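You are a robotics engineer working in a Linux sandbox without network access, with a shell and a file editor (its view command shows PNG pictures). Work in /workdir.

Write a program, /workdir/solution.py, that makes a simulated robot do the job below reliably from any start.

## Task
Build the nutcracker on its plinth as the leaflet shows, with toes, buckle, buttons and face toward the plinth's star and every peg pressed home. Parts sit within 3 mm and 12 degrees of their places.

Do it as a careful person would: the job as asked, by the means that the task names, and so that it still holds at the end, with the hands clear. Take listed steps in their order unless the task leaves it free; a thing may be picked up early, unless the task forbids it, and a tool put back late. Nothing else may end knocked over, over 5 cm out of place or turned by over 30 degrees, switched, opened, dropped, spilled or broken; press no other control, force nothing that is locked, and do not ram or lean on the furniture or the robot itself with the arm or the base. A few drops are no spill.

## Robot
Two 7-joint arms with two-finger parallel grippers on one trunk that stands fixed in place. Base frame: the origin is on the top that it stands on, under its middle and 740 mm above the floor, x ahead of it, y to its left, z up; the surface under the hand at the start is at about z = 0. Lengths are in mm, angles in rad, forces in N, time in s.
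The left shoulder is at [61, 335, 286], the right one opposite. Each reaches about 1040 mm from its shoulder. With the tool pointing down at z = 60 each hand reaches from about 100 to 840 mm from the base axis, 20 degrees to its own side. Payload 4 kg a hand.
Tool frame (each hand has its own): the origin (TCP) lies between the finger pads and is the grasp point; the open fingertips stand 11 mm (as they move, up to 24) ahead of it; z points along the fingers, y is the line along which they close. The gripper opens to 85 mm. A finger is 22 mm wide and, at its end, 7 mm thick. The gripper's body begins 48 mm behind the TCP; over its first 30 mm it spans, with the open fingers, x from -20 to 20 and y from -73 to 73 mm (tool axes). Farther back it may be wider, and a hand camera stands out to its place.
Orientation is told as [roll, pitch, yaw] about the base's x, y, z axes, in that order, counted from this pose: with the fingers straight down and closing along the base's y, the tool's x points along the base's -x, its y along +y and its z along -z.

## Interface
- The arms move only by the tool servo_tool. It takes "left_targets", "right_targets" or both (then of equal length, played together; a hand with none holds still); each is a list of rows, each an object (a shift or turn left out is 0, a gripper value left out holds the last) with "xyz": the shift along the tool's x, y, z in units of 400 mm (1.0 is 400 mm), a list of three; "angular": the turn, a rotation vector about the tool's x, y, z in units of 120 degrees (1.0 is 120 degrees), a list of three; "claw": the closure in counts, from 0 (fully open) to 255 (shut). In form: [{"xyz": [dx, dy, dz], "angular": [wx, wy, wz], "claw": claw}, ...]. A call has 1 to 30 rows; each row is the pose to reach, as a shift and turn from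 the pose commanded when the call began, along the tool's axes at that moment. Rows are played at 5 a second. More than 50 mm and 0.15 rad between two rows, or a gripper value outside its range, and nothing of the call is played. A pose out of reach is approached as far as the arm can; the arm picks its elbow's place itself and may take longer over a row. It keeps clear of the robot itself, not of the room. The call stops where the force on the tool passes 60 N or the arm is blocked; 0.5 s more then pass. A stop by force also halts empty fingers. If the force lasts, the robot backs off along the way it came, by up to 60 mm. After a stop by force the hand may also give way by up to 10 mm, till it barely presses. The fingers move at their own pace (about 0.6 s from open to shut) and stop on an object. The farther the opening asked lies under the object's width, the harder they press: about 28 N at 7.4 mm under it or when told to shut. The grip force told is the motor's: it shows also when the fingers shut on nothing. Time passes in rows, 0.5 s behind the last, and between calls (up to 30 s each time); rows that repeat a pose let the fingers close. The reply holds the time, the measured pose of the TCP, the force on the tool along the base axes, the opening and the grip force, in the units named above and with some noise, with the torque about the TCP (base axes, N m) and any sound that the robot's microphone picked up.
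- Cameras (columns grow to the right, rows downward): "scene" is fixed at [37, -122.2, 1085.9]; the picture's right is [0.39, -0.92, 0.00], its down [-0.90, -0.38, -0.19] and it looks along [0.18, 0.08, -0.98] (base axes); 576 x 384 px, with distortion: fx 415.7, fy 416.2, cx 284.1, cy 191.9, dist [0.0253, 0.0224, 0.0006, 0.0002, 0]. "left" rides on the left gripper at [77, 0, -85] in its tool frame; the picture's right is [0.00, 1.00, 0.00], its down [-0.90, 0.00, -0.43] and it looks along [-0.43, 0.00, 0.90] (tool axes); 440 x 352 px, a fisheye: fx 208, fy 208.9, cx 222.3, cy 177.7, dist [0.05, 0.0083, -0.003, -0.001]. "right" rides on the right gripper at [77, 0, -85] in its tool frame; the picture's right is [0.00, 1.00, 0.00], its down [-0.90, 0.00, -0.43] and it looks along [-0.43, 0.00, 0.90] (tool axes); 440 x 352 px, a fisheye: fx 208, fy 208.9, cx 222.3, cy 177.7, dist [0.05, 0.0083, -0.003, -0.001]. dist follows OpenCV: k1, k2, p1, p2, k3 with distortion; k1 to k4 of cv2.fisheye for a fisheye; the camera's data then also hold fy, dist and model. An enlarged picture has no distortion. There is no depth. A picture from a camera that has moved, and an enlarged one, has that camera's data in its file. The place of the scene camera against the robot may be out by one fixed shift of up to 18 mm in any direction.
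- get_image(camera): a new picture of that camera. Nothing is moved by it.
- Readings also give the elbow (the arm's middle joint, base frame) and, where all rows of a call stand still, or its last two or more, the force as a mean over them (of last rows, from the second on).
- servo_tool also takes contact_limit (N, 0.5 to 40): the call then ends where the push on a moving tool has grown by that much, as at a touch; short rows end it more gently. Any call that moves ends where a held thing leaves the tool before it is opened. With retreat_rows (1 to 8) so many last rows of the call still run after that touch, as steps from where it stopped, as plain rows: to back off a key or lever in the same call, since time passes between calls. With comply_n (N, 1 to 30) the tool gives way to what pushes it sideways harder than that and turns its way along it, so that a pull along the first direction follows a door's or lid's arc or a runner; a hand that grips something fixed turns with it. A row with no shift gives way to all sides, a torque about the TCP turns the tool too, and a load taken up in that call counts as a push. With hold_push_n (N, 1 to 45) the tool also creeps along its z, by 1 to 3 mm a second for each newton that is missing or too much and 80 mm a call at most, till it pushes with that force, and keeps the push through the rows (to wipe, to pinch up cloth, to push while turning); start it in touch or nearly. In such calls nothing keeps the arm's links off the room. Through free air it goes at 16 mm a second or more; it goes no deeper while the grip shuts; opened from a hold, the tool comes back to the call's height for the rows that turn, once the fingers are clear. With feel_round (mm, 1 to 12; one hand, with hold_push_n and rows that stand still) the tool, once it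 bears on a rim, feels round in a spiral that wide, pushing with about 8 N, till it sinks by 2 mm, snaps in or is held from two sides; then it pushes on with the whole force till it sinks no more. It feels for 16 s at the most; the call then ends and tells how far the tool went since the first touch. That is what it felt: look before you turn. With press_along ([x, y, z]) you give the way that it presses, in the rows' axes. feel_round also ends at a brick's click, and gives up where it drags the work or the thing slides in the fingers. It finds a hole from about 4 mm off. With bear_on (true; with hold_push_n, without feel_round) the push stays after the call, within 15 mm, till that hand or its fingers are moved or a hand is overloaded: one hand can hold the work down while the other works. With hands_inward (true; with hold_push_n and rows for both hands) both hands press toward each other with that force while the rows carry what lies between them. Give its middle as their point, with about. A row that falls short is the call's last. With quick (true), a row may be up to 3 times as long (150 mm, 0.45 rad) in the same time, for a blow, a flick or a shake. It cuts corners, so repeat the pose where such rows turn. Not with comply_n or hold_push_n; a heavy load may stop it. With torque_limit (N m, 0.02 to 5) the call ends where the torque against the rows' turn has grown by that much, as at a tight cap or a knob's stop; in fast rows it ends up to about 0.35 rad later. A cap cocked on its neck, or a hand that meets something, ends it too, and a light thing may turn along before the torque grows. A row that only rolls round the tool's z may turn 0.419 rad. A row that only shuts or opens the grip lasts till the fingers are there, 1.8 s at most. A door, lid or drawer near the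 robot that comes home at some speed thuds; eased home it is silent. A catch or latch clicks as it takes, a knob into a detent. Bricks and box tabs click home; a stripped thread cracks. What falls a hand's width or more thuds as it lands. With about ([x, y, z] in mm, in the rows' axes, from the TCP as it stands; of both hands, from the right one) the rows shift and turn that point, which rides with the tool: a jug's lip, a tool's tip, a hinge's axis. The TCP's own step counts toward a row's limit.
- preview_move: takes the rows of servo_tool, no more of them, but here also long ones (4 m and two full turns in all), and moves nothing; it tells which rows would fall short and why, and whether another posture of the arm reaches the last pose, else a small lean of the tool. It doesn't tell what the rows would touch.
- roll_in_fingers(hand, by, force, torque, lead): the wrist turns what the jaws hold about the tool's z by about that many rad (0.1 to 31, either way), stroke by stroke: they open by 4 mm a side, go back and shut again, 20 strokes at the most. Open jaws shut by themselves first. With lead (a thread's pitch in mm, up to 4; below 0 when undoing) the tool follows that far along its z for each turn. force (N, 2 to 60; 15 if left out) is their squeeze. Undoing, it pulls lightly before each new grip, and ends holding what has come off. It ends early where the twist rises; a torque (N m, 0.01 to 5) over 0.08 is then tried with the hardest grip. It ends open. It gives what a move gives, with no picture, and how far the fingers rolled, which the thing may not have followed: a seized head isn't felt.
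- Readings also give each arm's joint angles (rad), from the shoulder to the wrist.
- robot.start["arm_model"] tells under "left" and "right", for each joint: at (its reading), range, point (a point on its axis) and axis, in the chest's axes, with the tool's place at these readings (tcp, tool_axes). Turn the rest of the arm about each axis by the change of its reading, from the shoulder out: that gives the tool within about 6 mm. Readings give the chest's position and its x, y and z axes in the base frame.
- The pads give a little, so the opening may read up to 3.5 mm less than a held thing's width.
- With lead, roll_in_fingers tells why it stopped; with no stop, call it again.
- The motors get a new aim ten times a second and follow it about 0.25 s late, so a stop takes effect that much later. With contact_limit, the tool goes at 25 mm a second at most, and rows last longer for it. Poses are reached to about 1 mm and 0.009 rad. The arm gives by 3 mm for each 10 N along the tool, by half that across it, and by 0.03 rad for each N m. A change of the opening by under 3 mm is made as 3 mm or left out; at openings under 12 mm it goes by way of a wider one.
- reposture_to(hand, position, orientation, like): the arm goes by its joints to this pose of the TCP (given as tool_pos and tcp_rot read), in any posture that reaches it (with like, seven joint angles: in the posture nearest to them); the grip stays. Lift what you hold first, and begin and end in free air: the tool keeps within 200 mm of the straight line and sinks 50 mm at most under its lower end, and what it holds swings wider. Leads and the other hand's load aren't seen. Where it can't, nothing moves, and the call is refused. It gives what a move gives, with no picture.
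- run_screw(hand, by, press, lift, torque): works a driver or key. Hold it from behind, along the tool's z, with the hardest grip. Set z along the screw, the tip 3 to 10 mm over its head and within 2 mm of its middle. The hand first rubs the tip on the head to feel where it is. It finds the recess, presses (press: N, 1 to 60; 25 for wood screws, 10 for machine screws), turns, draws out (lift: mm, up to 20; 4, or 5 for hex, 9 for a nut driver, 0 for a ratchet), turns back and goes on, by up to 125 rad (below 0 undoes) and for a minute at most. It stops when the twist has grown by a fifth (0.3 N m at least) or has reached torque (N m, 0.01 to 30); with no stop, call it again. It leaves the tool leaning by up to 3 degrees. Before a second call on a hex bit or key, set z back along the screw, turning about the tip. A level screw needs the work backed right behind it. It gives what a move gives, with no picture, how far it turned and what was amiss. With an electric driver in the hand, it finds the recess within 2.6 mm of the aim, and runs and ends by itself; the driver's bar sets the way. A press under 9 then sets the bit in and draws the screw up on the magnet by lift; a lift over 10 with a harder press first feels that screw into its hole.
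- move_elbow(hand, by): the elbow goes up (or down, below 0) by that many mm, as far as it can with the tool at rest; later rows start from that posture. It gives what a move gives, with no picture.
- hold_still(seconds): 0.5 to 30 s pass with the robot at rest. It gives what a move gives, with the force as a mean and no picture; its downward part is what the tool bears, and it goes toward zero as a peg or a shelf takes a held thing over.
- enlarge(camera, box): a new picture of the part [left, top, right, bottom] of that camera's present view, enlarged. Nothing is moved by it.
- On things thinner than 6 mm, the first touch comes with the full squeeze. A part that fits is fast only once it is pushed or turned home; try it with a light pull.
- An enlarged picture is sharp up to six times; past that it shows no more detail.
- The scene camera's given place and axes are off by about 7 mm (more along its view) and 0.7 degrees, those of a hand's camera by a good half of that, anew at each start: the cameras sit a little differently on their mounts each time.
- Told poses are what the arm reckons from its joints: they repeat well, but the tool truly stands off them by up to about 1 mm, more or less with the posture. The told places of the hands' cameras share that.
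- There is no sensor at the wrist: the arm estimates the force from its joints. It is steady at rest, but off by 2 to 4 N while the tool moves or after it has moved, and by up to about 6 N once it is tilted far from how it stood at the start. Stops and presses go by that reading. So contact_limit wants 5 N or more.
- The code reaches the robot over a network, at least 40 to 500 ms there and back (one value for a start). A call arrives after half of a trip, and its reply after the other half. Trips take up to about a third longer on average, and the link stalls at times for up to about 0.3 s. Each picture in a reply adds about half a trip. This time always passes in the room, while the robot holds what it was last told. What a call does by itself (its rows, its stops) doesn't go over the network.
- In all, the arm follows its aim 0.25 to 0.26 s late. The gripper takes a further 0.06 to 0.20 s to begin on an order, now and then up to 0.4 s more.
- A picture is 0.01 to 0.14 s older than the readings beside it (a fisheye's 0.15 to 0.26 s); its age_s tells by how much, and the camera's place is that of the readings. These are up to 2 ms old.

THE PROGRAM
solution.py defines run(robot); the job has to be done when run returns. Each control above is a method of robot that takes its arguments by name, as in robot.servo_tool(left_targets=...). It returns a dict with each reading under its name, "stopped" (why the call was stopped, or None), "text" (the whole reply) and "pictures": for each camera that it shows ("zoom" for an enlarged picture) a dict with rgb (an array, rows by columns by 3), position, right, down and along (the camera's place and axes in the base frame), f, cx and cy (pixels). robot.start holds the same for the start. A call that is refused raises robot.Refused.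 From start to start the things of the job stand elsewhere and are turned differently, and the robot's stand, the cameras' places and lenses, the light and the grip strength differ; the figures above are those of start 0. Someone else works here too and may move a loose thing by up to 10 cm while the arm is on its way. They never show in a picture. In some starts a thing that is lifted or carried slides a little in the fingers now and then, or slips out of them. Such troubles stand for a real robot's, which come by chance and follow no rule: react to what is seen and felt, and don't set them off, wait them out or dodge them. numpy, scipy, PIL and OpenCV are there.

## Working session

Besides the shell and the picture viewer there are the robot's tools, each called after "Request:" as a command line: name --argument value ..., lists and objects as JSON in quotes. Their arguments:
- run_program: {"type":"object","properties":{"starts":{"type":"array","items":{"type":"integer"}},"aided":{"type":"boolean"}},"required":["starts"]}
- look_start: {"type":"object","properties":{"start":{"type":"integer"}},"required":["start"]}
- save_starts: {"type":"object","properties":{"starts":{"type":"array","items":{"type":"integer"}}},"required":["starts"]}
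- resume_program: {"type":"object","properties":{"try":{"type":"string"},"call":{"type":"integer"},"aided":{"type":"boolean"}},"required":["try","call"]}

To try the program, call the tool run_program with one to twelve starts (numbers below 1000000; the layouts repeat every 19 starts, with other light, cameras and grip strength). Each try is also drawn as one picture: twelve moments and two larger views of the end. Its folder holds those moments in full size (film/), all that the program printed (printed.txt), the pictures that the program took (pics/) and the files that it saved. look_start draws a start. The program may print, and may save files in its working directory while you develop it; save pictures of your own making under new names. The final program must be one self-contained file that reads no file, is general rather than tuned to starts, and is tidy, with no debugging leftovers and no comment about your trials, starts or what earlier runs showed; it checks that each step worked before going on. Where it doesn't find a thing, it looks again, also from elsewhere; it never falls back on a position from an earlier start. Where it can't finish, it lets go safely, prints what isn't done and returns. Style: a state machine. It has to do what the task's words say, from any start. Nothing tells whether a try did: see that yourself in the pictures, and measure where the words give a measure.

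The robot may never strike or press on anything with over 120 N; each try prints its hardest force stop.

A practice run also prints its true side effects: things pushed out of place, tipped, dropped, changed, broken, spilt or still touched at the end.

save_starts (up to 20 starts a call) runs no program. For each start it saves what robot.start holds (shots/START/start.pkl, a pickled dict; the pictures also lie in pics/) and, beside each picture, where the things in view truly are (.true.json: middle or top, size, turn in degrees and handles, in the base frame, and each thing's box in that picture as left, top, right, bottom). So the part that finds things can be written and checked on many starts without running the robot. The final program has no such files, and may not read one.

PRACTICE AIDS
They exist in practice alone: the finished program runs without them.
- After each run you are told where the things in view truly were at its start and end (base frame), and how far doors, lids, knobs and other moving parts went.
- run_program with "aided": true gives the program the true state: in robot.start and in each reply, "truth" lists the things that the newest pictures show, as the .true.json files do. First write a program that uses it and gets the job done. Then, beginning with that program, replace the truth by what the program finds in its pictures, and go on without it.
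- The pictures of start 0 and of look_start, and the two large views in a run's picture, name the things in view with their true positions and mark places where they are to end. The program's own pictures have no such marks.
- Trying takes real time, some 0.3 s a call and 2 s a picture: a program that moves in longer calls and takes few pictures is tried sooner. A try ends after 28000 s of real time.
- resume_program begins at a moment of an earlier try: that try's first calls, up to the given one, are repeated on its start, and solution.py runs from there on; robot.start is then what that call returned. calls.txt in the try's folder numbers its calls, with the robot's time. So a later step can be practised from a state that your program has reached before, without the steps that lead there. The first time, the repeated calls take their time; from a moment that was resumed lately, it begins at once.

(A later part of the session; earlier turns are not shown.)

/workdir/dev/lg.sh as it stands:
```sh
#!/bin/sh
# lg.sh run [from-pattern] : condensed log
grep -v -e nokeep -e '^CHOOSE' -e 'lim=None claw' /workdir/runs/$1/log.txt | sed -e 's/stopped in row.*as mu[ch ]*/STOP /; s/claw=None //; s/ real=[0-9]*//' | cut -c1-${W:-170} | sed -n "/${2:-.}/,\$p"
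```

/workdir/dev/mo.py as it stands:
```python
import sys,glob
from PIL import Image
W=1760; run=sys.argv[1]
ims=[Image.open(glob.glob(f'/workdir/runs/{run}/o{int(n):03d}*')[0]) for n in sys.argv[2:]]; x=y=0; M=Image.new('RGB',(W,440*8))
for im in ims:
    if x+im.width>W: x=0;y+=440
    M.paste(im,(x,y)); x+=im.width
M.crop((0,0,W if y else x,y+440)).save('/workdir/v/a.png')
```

```bash
cd /workdir/dev; for f in ../runs/01[79]_*/log.txt ../runs/020_*/log.txt; do awk -v f=$(basename $(dirname $f)) '/^PICK/{p=$0;n=0} /^   plan/{n++; if(n==1)a=$0; if(n==2&&p!=""){print f, p, "|", substr(a,9,14), "|", substr($0,9,70)}} /^(INSPECT|CARRY|RAKE|LOCATE)/{p=""}' $f; done | sed 's/ t=[0-9]* real=[0-9]*//' | awk '{k=$1 $3 $4; sub(/#.*/,"",k); c[k]++; if(c[k]<=3) print}' | cut -c1-170; grep -h -A2 '^TAKE_STOCK' ../runs/020_start36/log.txt | cut -c1-700
```

```text
017_start6 PICK plume #806 | r c=17.1 g=3.8 | r c=8.7 g=2.2 w=33+9.0 as=0 at=[23.  -3.9 12.8] lean 20/20 [ 182.2 -42
017_start7 PICK plume #697 | r c=17.6 g=3.4 | None
017_start8 PICK first leg #81 | None | None
017_start8 PICK first leg #89 | r c=18.3 g=5.5 | None
017_start8 PICK plume #923 | r c=16.9 g=3.3 | None
019_start11 PICK first leg #84 | l c=16.6 g=5.0 | l c=11.3 g=6.9 w=58+9.0 as=0 at=[15.3 -3.5 19.9] lean 20/20 [239.6 229
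019_start12 PICK first leg #79 | l c=17.3 g=4.7 | None
019_start12 PICK plume #661 | None | r c=9.2 g=4.2 w=33+9.0 as=0 at=[-22.2   0.1   7.7] lean 20/20 [ 256.4 
019_start14 PICK plume #709 | None | r c=9.5 g=4.3 w=34+9.0 as=0 at=[-22.1   2.5   7.9] lean 20/20 [ 254.6 
019_start15 PICK plume #598 | None | r c=11.0 g=5.3 w=35+9.0 as=0 at=[-21.7  -3.5   9.6] lean 20/20 [ 250.6
019_start17 PICK plume #576 | l c=20.3 g=5.9 | None
019_start18 PICK plume #905 | l c=20.7 g=3.4 | l c=9.1 g=1.1 w=16+9.0 as=0 at=[-16.6 -16.1   1.7] lean 20/20 [ 161.5 
020_start24 PICK first leg #85 | l c=17.9 g=5.4 | None
020_start27 PICK drum #284 | None | r c=8.5 g=2.7 w=40+9.0 as=0 at=[-15.4  -9.8   4.4] lean 40/40 [  94.  
020_start27 PICK drum #301 | None | r c=6.8 g=2.0 w=31+9.0 as=0 at=[-0.2  0.1 -1.1] lean 0/0 [ 315.7 -483.
020_start27 PICK drum #324 | None | r c=3.9 g=2.0 w=31+9.0 as=0 at=[ 0.1 -0.2 -1.3] lean 0/0 [ 500.4 -317.
020_start27 PICK plume #743 | r c=18.3 g=3.3 | r c=8.6 g=4.3 w=20+9.0 as=0 at=[22.3  4.3  0.5] lean 40/40 [ 206.4 -34
020_start30 PICK first leg #85 | None | l c=11.1 g=7.2 w=62+9.0 as=0 at=[13.9  4.7 21.5] lean 20/20 [240.  229
020_start31 PICK first leg #82 | None | None
020_start31 PICK plume #650 | None | r c=9.6 g=5.3 w=34+9.0 as=0 at=[-21.9  -2.5   8.4] lean 20/20 [ 255.8 
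020_start36 PICK plume #577 | None | r c=15.7 g=5.4 w=36+9.0 as=0 at=[-18.7 -11.4   9.1] lean 20/20 [ 198.9
020_start36 PICK plume #597 | r c=17.7 g=3.0 | r c=4.9 g=1.2 w=19+9.0 as=0 at=[-17.5 -14.3  24.5] lean 40/40 [ 174.9 
020_start36 PICK plume #615 | None | None
TAKE_STOCK  #57 t=101 real=77
   [ -50.  705. -655.  615.] figure [311.6 -38.5  -0.1] [array([ 320.4, -322.2,   36.4]), array([325.1, 249.8,   7.3])]
   first leg [196.7 308.3  14.7] tilt 89; second leg [259.3 284.7  45.5] tilt 0; drum [ 259.7 -318.7   23.5] tilt 1; waist [270.  185.2  27. ] tilt 3; coat [375.3 180.5  34.4] tilt 1; straight arm [ 379.4 -304.3   50. ] tilt 1; bent arm [ 358.9 -238.9   54.1] tilt 0; head [373.3 330.3  29.6] tilt 1; hat [ 164.9 -254.5   19.2] tilt 85; plume [ 201.7 -363.5    9. ] tilt 89; staff [ 390.  -410.4   95.7] tilt 1
```

```bash
cd /workdir/dev; W=150 ./lg.sh 020_start27 'LOCATE drum' | sed -n '1,/ALIGN drum/p' | head -60; W=150 ./lg.sh 020_start27 'LOCATE plume' | sed -n '1,/ALIGN plume/p' | head -50
```

```text
LOCATE drum #258 t=537
   pin o020 4062.0 [ 181.2 -417.2   15.8] tilt 90 first 0.79/2.2 best[1] 0.79/2.3
PICK drum #267 t=558
   plan r c=10.1 g=1.2 w=30+13.0 as=0 at=[ -7.1 -14.6   4.5] lean 30/30 [ 264.4 -261.8   30.3]
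   follow o021 first 0.01/-3.0 best[1] 0.48/1.7 moved [49.1  4.8]
RECOVER drum #274 t=581 it has moved
LOCATE drum #275 t=584
   pin o022 3057.0 [  88.3 -424.4   15.6] tilt 89 first 0.77/2.4 best[1] 0.77/2.5
PICK drum #284 t=603
   plan None
   plan r c=8.5 g=2.7 w=40+9.0 as=0 at=[-15.4  -9.8   4.4] lean 40/40 [  94.  -418.7   15.5]
   follow o023 first 0.85/2.5 moved [2.  0.6]
SET_ASIDE drum #294 t=639
    #295 reposture_to stopped (right hand): the held thing left the tool; the commanded pose is now the measured one thud
RECOVER drum #295 t=641 the way was blocked: stopped (right hand): the held thing left the tool; the commanded pose is now the measured one
LOCATE drum #295 t=641
   pin o024 5563.0 [ 315.6 -483.9   19.4] tilt 179 first 0.72/2.4 best[3] 0.74/2.3
PICK drum #301 t=650
   plan None
   plan r c=6.8 g=2.0 w=31+9.0 as=0 at=[-0.2  0.1 -1.1] lean 0/0 [ 315.7 -483.8   27.5]
   follow o025 first 0.73/2.3 moved [2.1 1. ]
SET_ASIDE drum #311 t=679
    #314 r lim=7 w=30.0 F=[-0.9 -1.1  2.1] off=[237.  -92.3   4.6] STOP 
LOCATE drum #317 t=696
   pin o026 5200.0 [ 500.3 -317.    19.6] tilt 179 first 0.73/2.3 best[0] 0.73/2.3
PICK drum #324 t=708
   plan None
   plan r c=3.9 g=2.0 w=31+9.0 as=0 at=[ 0.1 -0.2 -1.3] lean 0/0 [ 500.4 -317.1   27.7]
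   follow o027 first 0.78/2.4 moved [2.2 0.7]
SET_ASIDE drum #333 t=734
    #335 r lim=7 w=30.0 F=[-1.4  0.2  2.7] off=[ 251.4 -118.7    4.5] STOP 
LOCATE drum #338 t=746
   pin o028 5338.0 [ 498.1 -346.4   20.1] tilt 179 first 0.73/2.2 best[1] 0.72/2.2
PICK drum #345 t=758
   plan r c=11.8 g=2.9 w=30+13.0 as=0 at=[-15.2   8.8  -4.9] lean 44/47 [ 260.2 -263.1   30.2]
   follow o029 first 0.70/2.5 moved [1.6 0.6]
INSPECT drum #356 t=786
   follow o030 first 0.68/2.6 best[0] 0.68/2.6 moved [0.6 0.8]
CARRY drum #358 t=787
   plan r c=7.4 g=0.0 w=31+None as=0 at=[-15.2   8.9  -5.1] lean -1/47 [ 260.2 -263.1   30.2]
   REFUSED reposture_to was refused: it found no way there; nothing moved [0.17, 0.41, -0.01, 2.12, -1.52, -0.19, 0.18] [-0.15, 0.33, 0.04, 2.16, -1.0
LAY_DOWN drum #364 t=804
    #366 r lim=6 w=29.6 F=[-0.2 -0.4  3.3] off=[   2.3 -163.4    5.5]  
LOCATE drum #370 t=817
   pin o031 2685.0 [ 260.4 -253.5   31.2] tilt 90 first 0.80/2.1 best[2] 0.80/2.1
PICK drum #378 t=834
   plan r c=3.5 g=1.6 w=30+13.0 as=0 at=[ -7.2 -12.   30.9] lean 45/45 (44, -22, 24)
   follow o032 first 0.88/2.3 moved [0.7 0.3]
INSPECT drum #391 t=868
   follow o033 first 0.89/2.4 moved [1.2 0.4]
CARRY drum #393 t=870
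   plan r c=0.8 g=0.0 w=31+None as=0 at=[ -7.6 -12.5  31.5] lean -1/45 (44, -22, 24)
   REFUSED reposture_to was refused: it found no way there; nothing moved [0.08, -0.11, -0.64, 1.75, -2.18, -0.47, 0.09] [0.06, 0.28, -0.34, 1.8, -1.4
ALIGN drum #398 t=888
LOCATE plume #734 t=1525
   pin o074 1808.0 [ 198.4 -342.2    7.2] tilt 90 first 0.75/1.9 best[0] 0.75/1.9
PICK plume #743 t=1547
   plan r c=18.3 g=3.3 w=15+13.0 as=0 at=[21.5 -1.1  8.4] lean 30/30 [ 284.  -239.7   22.7]
   plan r c=8.6 g=4.3 w=20+9.0 as=0 at=[22.3  4.3  0.5] lean 40/40 [ 206.4 -346.4    7.3]
   follow o075 first 0.81/2.0 moved [1.  0.9]
SET_ASIDE plume #752 t=1577
    #757 r lim=7 w=14.8 F=[-0.5 -1.1  2. ] off=[ -17.9  149.5 -226.2] STOP 
LOCATE plume #760 t=1599
   pin o076 None [301.7 -22.8  38. ] tilt 117 first 0.07/1.7 best[1] 0.09/1.9
RECOVER plume #770 t=1624 it is not where it was seen
SURVEY plume #770 t=1624
TAKE_STOCK plume #800 t=1682
   [ -50.  705. -655.  615.] figure [311.  -78.6  -0.5] [array([ 325.1, -320.5,   36. ]), array([325. , 249.6,   6.9])]
   plume [420.5 600.7   8.4] tilt 84; staff [ 385.  -414.8   95.7] tilt 0
LOCATE plume #816 t=1718
   pin o080 None [501.4 604.8   9.2] tilt 72 first 0.12/1.1 best[0] 0.12/1.1
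RECOVER plume #824 t=1738 it is not where it was seen
SURVEY plume #824 t=1738
TAKE_STOCK plume #857 t=1806
   [ -50.  705. -655.  615.] figure [311.1 -78.2  -0.6] [array([ 325.8, -321.1,   35.8]), array([325.6, 250. ,   6.8])]
   plume [662.9 -93.4   9.4] tilt 121; staff [ 385.4 -415.1   94.1] tilt 0
LOCATE plume #876 t=1853
RECOVER plume #876 t=1853 it is not where it was seen
SURVEY plume #876 t=1853
TAKE_STOCK plume #910 t=1926
   [ -50.  705. -655.  615.] figure [310.8 -78.1  -0.5] [array([ 325.2, -320. ,   35.6]), array([325.7, 250. ,   6.7])]
   plume [369.6  71.6   8. ] tilt 89; staff [ 384.8 -413.8   95.1] tilt 0
LOCATE plume #926 t=1959
   pin o087 2942.0 [369.   71.4   8.2] tilt 90 first 0.88/2.6 best[0] 0.88/2.6
PICK plume #933 t=1976
   plan r c=6.3 g=3.0 w=15+13.0 as=0 at=[ 15.8 -14.2  18. ] lean 0/90 (0, 12, 242)
   follow o088 first 0.89/2.6 moved [1.3 0.4]
INSPECT plume #946 t=2010
   follow o089 first 0.86/1.7 moved [1.  0.1]
CARRY plume #948 t=2011
   plan r c=2.2 g=0.0 w=16+None as=0 at=[ 16.1 -14.5  18.7] lean -1/90 (0, 12, 242)
ALIGN plume #954 t=2028
```

```bash
cd /workdir/dev; python3 mo.py 020_start27 76 87; sed -n 110,321p p5_room.py
```

```text
            elif shape is STAFF and with_rack:
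                stands.append(board.pose @ pose_of((95, 60, 15)) @ spins)
            elif shape in (STRAIGHT_ARM, BENT_ARM) and with_rack:
                near, far = (-21, -69) if shape is STRAIGHT_ARM else (-69, -21)
                stands.append(board.pose @ pose_of([(near, 60, 73), (far, 60, 73)]) @ spins[::12])
        if part is self.next_part():
            stands += [self.figure.pose @ pose_of(seat + UP * up) @ spins for seat in part.seats for up in (0, 6)]
        return np.concatenate(stands + [np.zeros((0, 4, 4))])

    def presume_staff(self):
        """Till the staff is seen, or missed there, the hands keep clear of it as if it stood in its block."""
        staff = self.parts[-1]
        body = Body(STAFF, self.stands(staff)[0])
        if not staff.body and not staff.home and staff.may_be_at(body.centre[None])[0]:
            staff.body = body

    def measure_table(self, views):
        """Finds the pictures' usual colour cast, and the table's edges."""
        middle = [slab("table", (80, 420), (-480, 480), (-30, 0))]
        self.usual_cast = colour_cast(np.concatenate([view.bare_tones(middle) for view in views]), np.zeros(3))
        ground = grid_over((-50, 1000), (-900, 900), 10)
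        bare = np.zeros(ground.shape[:2], bool)
        for view in views:
            pixels = view.develop(self.scene(), self.usual_cast).project(ground)
            bare |= view.inside(pixels, 2) & (view.chance_at(pixels, PAINT["table"]) > 0.7)
        labels = cv2.connectedComponents(cv2.morphologyEx(np.uint8(bare), cv2.MORPH_OPEN, np.ones((4, 4), np.uint8)))[1]
        sizes = np.bincount(labels.ravel())
        bare = (labels > 0) & (sizes[labels] > sizes[1:].max() / 5)
        xs, ys = ground[bare.sum(1) > 12, 0, 0], ground[0, bare.sum(0) > 12, 1]
        self.set_table(np.array([(xs.min(), xs.max() + 5), (ys.min() - 5, ys.max() + 5)]))

    def find_large(self, views, shape, step, turns, least=1.0):
        """The best pose of a large thing that stands on the table, or None."""
        witness = Witness(views, self.scene())
        seeds = pose_of(grid_over(*self.extent, step).reshape(-1, 1, 3), turns).reshape(-1, 4, 4)
        poses, scores = witness.search(shape, seeds, np.array([step, step, 0, 0, 0, 12]) * 0.6, rounds=12)
        shown = witness.weigh(shape, poses[:1], 700)[1][0]
        return poses[0] if scores[0] > least * max(shown, 7000) else None

    def find_figure(self, views):
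        """Finds the plinth with what is built on it; a bare one is told end from end by its holes."""
        shape, before, self.figure = self.figure.shape if self.figure else PLINTH, self.figure, None
        pose = self.find_large(views, shape, 25, turn_about("z", np.arange(0, 360, 20)), 0.5)
        if pose is None:
            self.figure = before
        elif shape is PLINTH:
            self.figure = self.best_by_holes(views, pose, [(PLINTH, 24, PLINTH_HOLES)])
        else:
            poses = [pose, pose @ pose_of(rot=turn_about("z", 180))]
            witness, slack = Witness(views, self.scene()), (6, 6, 0.3, 0.05, 0.05, 5)
            self.figure = max((judge(witness, self.scene(), shape, pose, slack) for pose in poses),
                              key=lambda trial: trial.score).body
        return pose is not None

    def find_furniture(self, views):
        if not self.leaflet:
            pose = self.find_large(views, LEAFLET, 40, turn_about("z", np.arange(-150, -29, 15)) @ LEAFLET_LEAN, 0.2)
            if pose is not None:
                leaflet = Body(LEAFLET, pose)
                fit([copy.copy(view) for view in views], [leaflet], [(15, 15, 2, 0.5, 0.5, 4)], self.scene(),
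                    (25, 16, 10, 6, 3), (3, 0.1))
                self.leaflet = leaflet
        kinds = [(BODY_BOARD, 15, BODY_HOLES), (HEAD_BOARD, 15, HEAD_HOLES + ((95, 60), (-90, 60), (0, 60)))]
        for _ in range(2 - len(self.boards)):
            pose = self.find_large(views, BODY_BOARD, 40, turn_about("z", np.arange(0, 180, 15)))
            if pose is not None:
                left = [kind for kind in kinds if all(kind[0] is not board.shape for board in self.boards)]
                self.boards.append(self.best_by_holes(views, pose, left))

    def best_by_holes(self, views, pose, kinds):
        """Of these shapes at a pose or half a turn from it, the one whose holes do not show its paint."""
        plain = Body(Shape(kinds[0][0].solids[:1]), pose)
        seeing = [copy.copy(view) for view in views if view.inside(view.project(plain.centre), -120)]
        fit(seeing, [plain], [(8, 8, 0.1, 0.01, 0.01, 4)], self.scene(), (12, 8, 5, 3, 2), (4, 0.1))
        choices = []
        for (shape, top, holes), spin in itertools.product(kinds, (0, 180)):
            body, marks = Body(shape, plain.pose @ pose_of(rot=turn_about("z", spin))), []
            points = carry(body.pose, np.c_[holes, np.full(len(holes), top)][:, None] + grid_over((-3, 4), (-3, 4), 3).reshape(-1, 3))
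            for view in seeing:
                pixels = view.project(points)
                shows = view.inside(pixels[:, 4]) & np.isinf(view.cast(view.hiders + self.posts, pixels[:, 4])[0])
                marks += list(np.maximum(1 - view.chance_at(pixels, plain.shape.solids[0].paint),
                                         view.chance_at(pixels, PAINT["hole"])).max(1)[shows] - 0.6)
            choices.append((sum(marks), body))
        return max(choices, key=lambda choice: choice[0])[1]

    def find_part(self, part, views, around=None, within=0.0, closely=False):
        """The likeliest poses of a part, anywhere or near a point, their scores and the mean score by area."""
        shape, witness = part.shape, Witness(views, self.scene([part.body]))
        paints = np.bincount(shape.skin(200)[2], minlength=len(PAINTS))
        places, stands = grid_over(*self.extent, np.clip(shape.radius / 3, 6, 10)).reshape(-1, 3), self.stands(part)

        def wanted(points):
            return part.may_be_at(points) if around is None else np.linalg.norm((points - around)[:, :2], axis=1) < within

        places, stands = places[wanted(places)], stands[wanted(carry(stands, shape.centre))]
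        places = places[clearance([self.leaflet, *self.walls, *self.posts], places[:, None] + UP * 10, 0) > 10 * (not closely)]
        places[:, 2] = self.top_under(places)
        turns, heights = resting_turns(shape), resting_heights(shape)
        places = places[witness.standing_out(places + UP * heights.min(), np.nonzero(paints > 20)[0])]
        found = []
        if len(places):
            seeds = shifted(poses_at(shape, places, turns), UP * np.tile(heights, len(places))[:, None])
            found.append(witness.search(shape, seeds, np.array([4, 4, 2, 14, 14, 14]), 24 if closely else 12,
                                        self.settle, 12 if closely else 8))
        if part.body and around is not None:
            found.append(witness.search(shape, part.body.pose[None], np.array([2, 2, 2, 5, 5, 5]), rounds=8))
        if len(stands):
            poses, scores = witness.search(shape, stands, np.array([1.5, 1.5, 0.7, 0.7, 0.7, 4]), 8, rounds=8)
            found.append((poses, scores * 1.08))
        if not found:
            return np.zeros((0, 4, 4)), np.zeros(0), 0.0
        poses, scores = (np.concatenate(column) for column in zip(*found))
        poses, scores = poses[np.argsort(-scores)], -np.sort(-scores)
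        return poses, scores, scores[0] / max(witness.weigh(shape, poses[:1], 700)[1][0], shape.skin(200)[3] * 25)

    def find_parts(self, views, parts):
        """Roughly finds parts, the large ones first, and each once more with the others known."""
        for part in parts:
            part.body = None
        for part in sorted(parts, key=lambda part: -part.shape.skin(200)[3]) * 2:
            poses, _, quality = self.find_part(part, views)
            part.body = Body(part.shape, poses[0]) if quality > 0.6 else None
        self.presume_staff()

    def refit_board(self, board, views):
        fit([copy.copy(view) for view in views], [board], [(4, 4, 0.3, 0.02, 0.02, 1)], self.scene([board]),
            (8, 5, 3, 2, 1), (0.5, 0.1))

    def update_about(self, views, parts, point):
        """Corrects the poses of the boards and of these parts from close views of a point."""
        for board in self.boards:
            if clearance([board], point[None, None], 0)[0] < FAR:
                self.refit_board(board, views)
        for part in parts:
            poses, _, quality = self.find_part(part, views, part.body.centre if part.body else point, 40 if part.body else 130)
            if quality > 1.5:
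                trial = judge(Witness(views, self.scene([part.body])), self.scene([part.body]), part.shape, poses[0])
                part.body = trial.body if trial.share > 0.55 else part.body

    def sinking(self, body):
        """How deep a body lies in the table or a board, but for a peg in a hole."""
        points = carry(body.pose, body.shape.skin(200)[0])
        if body.pose[2, 2] > 0.99 and points[:, 2].min() > 0:
            return 0.0
        return max((self.top_under(points) - points[:, 2]).max(), 0.0)

    def merit(self, trial):
        return trial.score - 150 * max(self.sinking(trial.body) - 2, 0)

    def best_trial(self, part, views, around, within, least):
        """A part's likeliest pose near a point, fitted by its edges, or None if its paints are too faint."""
        poses, scores, quality = self.find_part(part, views, around, within, closely=True)
        if quality < least:
            return None
        scene = self.scene([part.body])
        witness = Witness(views, scene)
        return max((judge(witness, scene, part.shape, pose) for pose in poses[distinct(part.shape, poses, scores, 4, 3)]),
                   key=self.merit)

    def pin_down(self, part, views, around, within):
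        """Finds a part's exact pose in close views. Returns by how much it beats the same pose
        upside down or back to front, or None if the part is not there."""
        best, scene = self.best_trial(part, views, around, within, 1.0), self.scene([part.body])
        if not best:
            return None
        witness, middle = Witness(views, scene), pose_of(UP * part.shape.bulks[0][0][2])
        halves = [turn_about(axis, 180) for axis in ("x" if part.symmetric else "xyz")]
        spins = [] if part.symmetric else list(turn_about("z", (45, 90, 135, 225, 270, 315)))
        for _ in range(3):
            rivals = [judge(witness, scene, part.shape, best.body.pose @ middle @ pose_of(rot=rot) @ inverse(middle))
                      for rot in halves + spins]
            margin = self.merit(best) - max(map(self.merit, rivals[:len(halves)]))
            if self.merit(best) >= max(map(self.merit, rivals)):
                break
            best = max(rivals, key=self.merit)
        if best.share < 0.45 or best.quality < 1.0:
            return None
        part.body = best.body
        return margin

    def follow(self, part, pose, views, scene):
        """The pose of a part that should be at this one but may have slid, or None if it is not there."""
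        shape, witness = part.shape, Witness(views, scene)
        best = judge(witness, scene, shape, pose, (2.5, 2.5, 2.5, 4, 4, 4))
        if best.share < 0.7:
            steps = np.random.default_rng(0).normal(size=(1500, 6)) * (7, 7, 7, 0.2, 0.2, 0.2)
            poses, scores = witness.search(shape, nudged(pose, steps, carry(pose, shape.centre)),
                                           np.array([3, 3, 3, 8, 8, 8]))
            trials = [judge(witness, scene, shape, other) for other in poses[distinct(shape, poses, scores, 4, 3)]]
            better = [trial for trial in trials if trial.hits > 1.15 * best.hits + 8 and trial.share > max(best.share, 0.45)]
            best = max(better, key=lambda trial: trial.score, default=best)
        if best.share < 0.36 or best.share + best.quality / 5 < 0.2:
            return None
        return spun_like(best.body.pose, pose) if part.symmetric else best.body.pose

    def gauge(self, part, pose, views):
        """Fits the figure and a part at it in the same views, as the hand that took the first one reckons.
        Returns the part's pose, or None if it is not there."""
        scene = self.scene([self.figure, part.body])
        for view, doubt in zip(views, (0.4, 2.0)):
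            view.doubt = doubt
        figure, body = Body(self.figure.shape, self.figure.pose), Body(part.shape, pose)
        hits, count = fit(views, [figure], [(4, 4, 1, 0.3, 0.3, 3)], scene + [body], (8, 5, 3, 2, 1), (1, 0.15))[0][0].sum(0)
        if hits < 0.3 * count + 20:
            raise FigureLost("the figure is not where it was")
        body.pose = self.follow(part, pose, views, scene + [figure])
        if body.pose is None:
            return None
        fit(views, [figure, body], [(1, 1, 1, 0.3, 0.3, 1), (2, 2, 2, 3, 3, 3)], scene, (2, 1, 0.6), (0.6, 0.1))
        self.figure.pose = figure.pose
        return spun_like(body.pose, pose) if part.symmetric else body.pose
```

View /workdir/v/a.png

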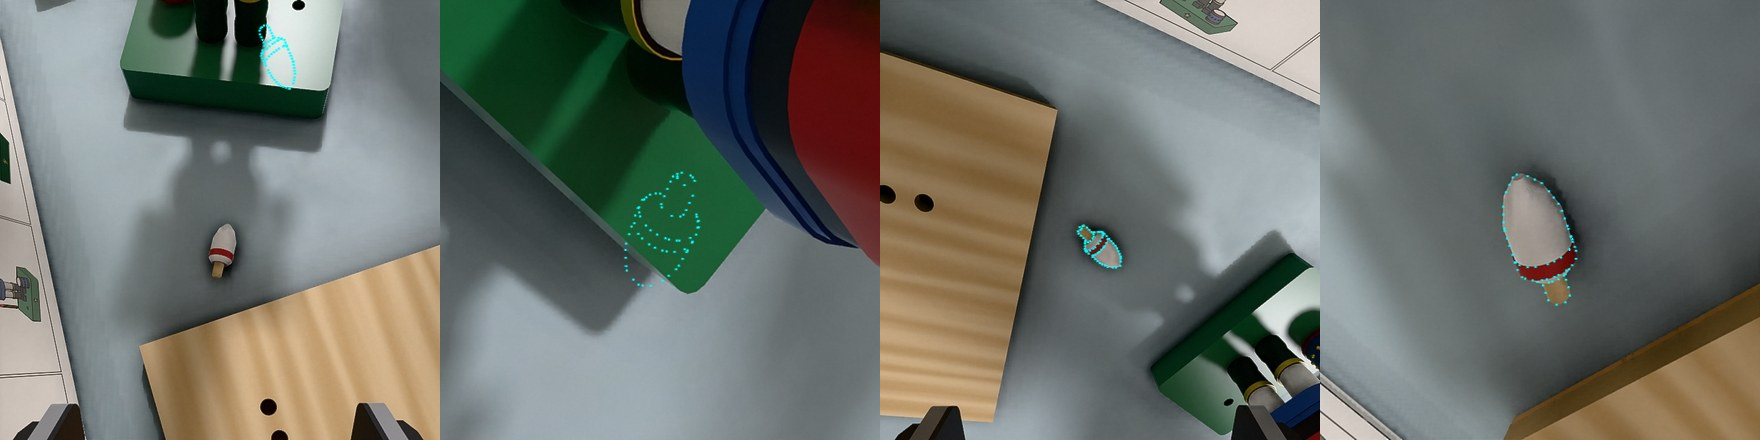

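```bash
cd /workdir/dev; cat p2c_search.py; cat t_pin.py ed.py
```

```text
# ---------------------------------------------------------------- searching for poses

class Witness:
    """Views that vouch for poses of a shape by its paints, given the rest of the scene."""

    def __init__(self, views, scene):
        self.views, self.evidence = views, [view.evidence(scene) for view in views]

    def weigh(self, shape, poses, count):
        """For each pose: the log odds summed over the area that shows, and that area (square mm)."""
        points, normals, paints, patch = shape.skin(count)
        points, normals = np.float32(points.T), np.float32(normals.T)
        total, shown = np.zeros(len(poses)), np.zeros(len(poses))
        centres = carry(poses, shape.centre)
        for view, (odds, depth) in zip(self.views, self.evidence):
            far = np.linalg.norm(centres - view.eye, axis=1)
            near = np.nonzero(view.inside(view.project(centres), -view.f * shape.radius / far.min()))[0]
            if not len(near):
                continue
            seen = np.float32(inverse(view.pose) @ poses[near])
            local = seen[:, :3, :3] @ points + seen[:, :3, 3:]
            x, y, z = local[:, 0], local[:, 1], np.maximum(local[:, 2], 20)
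            length = np.sqrt(x * x + y * y + z * z)
            column = np.floor((x / z * view.f + view.middle[0] + 0.5) / 2).astype(np.int32)
            row = np.floor((y / z * view.f + view.middle[1] + 0.5) / 2).astype(np.int32)
            inside = (column >= 0) & (column < depth.shape[1]) & (row >= 0) & (row < depth.shape[0])
            index = (row * depth.shape[1] + column) * inside
            facing = np.maximum(-np.sum((seen[:, :3, :3] @ normals) * local, 1), 0) / length
            area = facing * (inside & (length < depth.ravel()[index] + 3)) * (np.median(far[near]) / length) ** 2
            total[near] += patch * np.sum(area * odds.ravel()[index * odds.shape[2] + paints], 1)
            shown[near] += patch * area.sum(1)
        return total, shown

    def standing_out(self, points, paints):
        """Whether one of these paints shows at each point in all views that see it, and in some."""
        least = np.full(len(points), np.inf)
        for view, (odds, depth) in zip(self.views, self.evidence):
            pixels = view.project(points)
            column, row = np.clip((pixels + 0.5) // 2, 0, view.size // 2 - 1).astype(int).T
            sees = view.inside(pixels) & (np.linalg.norm(points - view.eye, axis=1) < depth[row, column] + 3)
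            best = cv2.dilate(cv2.blur(odds[..., paints].max(-1), (3, 3)), np.ones((5, 5), np.uint8))
            least[sees] = np.minimum(least, best[row, column])[sees]
        return np.isfinite(least) & (least > 0.7)

    def search(self, shape, seeds, spread, keep=12, settle=None, rounds=9):
        """Climbs from the best of the seeds by random steps of about the spread (six values, mm and
        degrees, base axes). Returns the poses reached and their scores, best first."""
        random = np.random.default_rng(len(seeds))
        scores = np.concatenate([self.weigh(shape, batch, 60)[0]
                                 for batch in np.array_split(seeds, len(seeds) // 4000 + 1)])
        poses = seeds[distinct(shape, seeds, scores, keep, max(spread[:3]) * 1.5)]
        for number in range(rounds):
            steps = random.normal(size=(len(poses), 30, 6)) * spread * 0.78 ** number
            steps *= random.random(steps.shape) < 0.6
            steps[..., 3:] = np.radians(steps[..., 3:])
            steps[:, 0] = 0
            tried = nudged(poses[:, None], steps, carry(poses, shape.centre)[:, None]).reshape(-1, 4, 4)
            tried = settle(shape, tried) if settle else tried
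            scores = self.weigh(shape, tried, 200 if number < rounds - 3 else 700)[0].reshape(len(poses), -1)
            poses, scores = tried.reshape(-1, 30, 4, 4)[np.arange(len(poses)), scores.argmax(1)], scores.max(1)
            order = np.argsort(-scores)[:max(3, len(poses) * 3 // 4) if number > 1 else None]
            poses, scores = poses[order], scores[order]
        return poses, scores


Trial = collections.namedtuple("Trial", "body score hits share quality")


def judge(witness, scene, shape, pose, slack=(4, 4, 4, 8, 8, 8)):
    """Fits a shape by its edges from a rough pose, and weighs edges and paints together."""
    body = Body(shape, pose)
    hits, count = fit([copy.copy(view) for view in witness.views], [body], [slack], scene,
                      view_slack=(0.5, 0.1))[0][0].sum(0)
    (odds,), (area,) = witness.weigh(shape, body.pose[None], 700)
    return Trial(body, odds + 14 * (hits - 0.3 * count), hits, hits / (count + 10), odds / (area + 30))


def distinct(shape, poses, scores, count, apart):
    """The numbers of the best poses that differ from each other."""
    order = np.argsort(-scores)[:3000]
    marks = carry(poses[order], shape.centre + np.vstack([np.eye(3), -np.eye(3)]) * min(shape.radius, 60) / 2)
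    chosen, free = [], np.ones(len(order), bool)
    while free.any() and len(chosen) < count:
        chosen.append(free.argmax())
        free &= np.linalg.norm(marks - marks[chosen[-1]], axis=2).max(1) > apart
    return order[chosen]


@functools.lru_cache(None)
def resting_turns(shape):
    """Rotations in which a shape can lie or stand on a level top, all yaws included."""
    hull = ConvexHull(shape.corners)
    middle = shape.skin(200)[0].mean(0)
    downs = hull.equations[:, :3]
    heights = -(downs @ middle + hull.equations[:, 3])
    feet = middle + downs * heights[:, None]
    spans = np.linalg.norm(np.ptp(shape.corners[hull.simplices], axis=1), axis=1)
    steady = ((feet @ downs.T + hull.equations[:, 3]).max(1) < 0.05) & (spans > 0.45 * heights)
    chosen = []
    for down in downs[steady][np.argsort(heights[steady])]:
        if all(degrees_between(down, other) > 35 for other in chosen):
            chosen.append(down)
    lying = np.swapaxes(frame_along(-np.array(chosen)), 1, 2)
    return (turn_about("z", np.arange(0, 360, 20))[:, None] @ lying).reshape(-1, 3, 3)


@functools.lru_cache(None)
def resting_heights(shape):
    """How high a shape's centre is in each of those rotations."""
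    return -((shape.corners - shape.centre) @ resting_turns(shape)[:, 2].T).min(0)


def poses_at(shape, centres, turns):
    """The shape with its centre at each of the places, in each of the rotations."""
    return pose_of(centres[:, None] - turns @ shape.centre, turns).reshape(-1, 4, 4)
from dv import *
class R(Room):
    def __init__(s,d):
        s.sc=d['scene']+[d['figure']]; s.boards=[b for b in d['scene'] if b.shape in(BODY_BOARD,HEAD_BOARD)]; s.figure=d['figure']; s.parts=[]; s.leaflet=[b for b in d['scene'] if b.shape is LEAFLET][0]; s.posts=[b for b in d['scene'] if b.shape in (POLE,ARM_BASE)]; s.set_table(np.array([(-50,720.),(-650,650)]))
    def scene(s,without=()): return s.sc
for a in sys.argv[1:]:
  run,ns=a.split(':')
  for n in (map(int,ns.split(',')) if ns!='all' else [int(f.split('/o')[-1][:3]) for f in sorted(glob.glob(f'../runs/{run}/o*_pin_*'))]):
    d=dump(run,n); r=R(d); p=d['part']; p.body=Body(p.shape,d['pose']); t=time.time(); m=r.pin_down(p,d['views'],p.body.centre,40)
    print(run,n,p.name,len(d['views']),m and round(m),p.body.centre.round(0),'turned',round(degrees_between(p.body.pose[:3,2],d['pose'][:3,2])),f'{time.time()-t:.0f}s',flush=True)
def sub(f,a,b,n=1):
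    s=open(f).read()
    assert s.count(a)>=1,(f,'missing',a[:70])
    assert n==0 or s.count(a)==n,(f,s.count(a),a[:70])
    open(f,'w').write(s.replace(a,b))
def between(f,a,b,new):
    """replace from the start of a up to (not including) b"""
    s=open(f).read(); assert s.count(a)==1,(f,s.count(a),a); i=s.index(a); j=s.index(b,i+1) if b else len(s)
    open(f,'w').write(s[:i]+new+s[j:])
```

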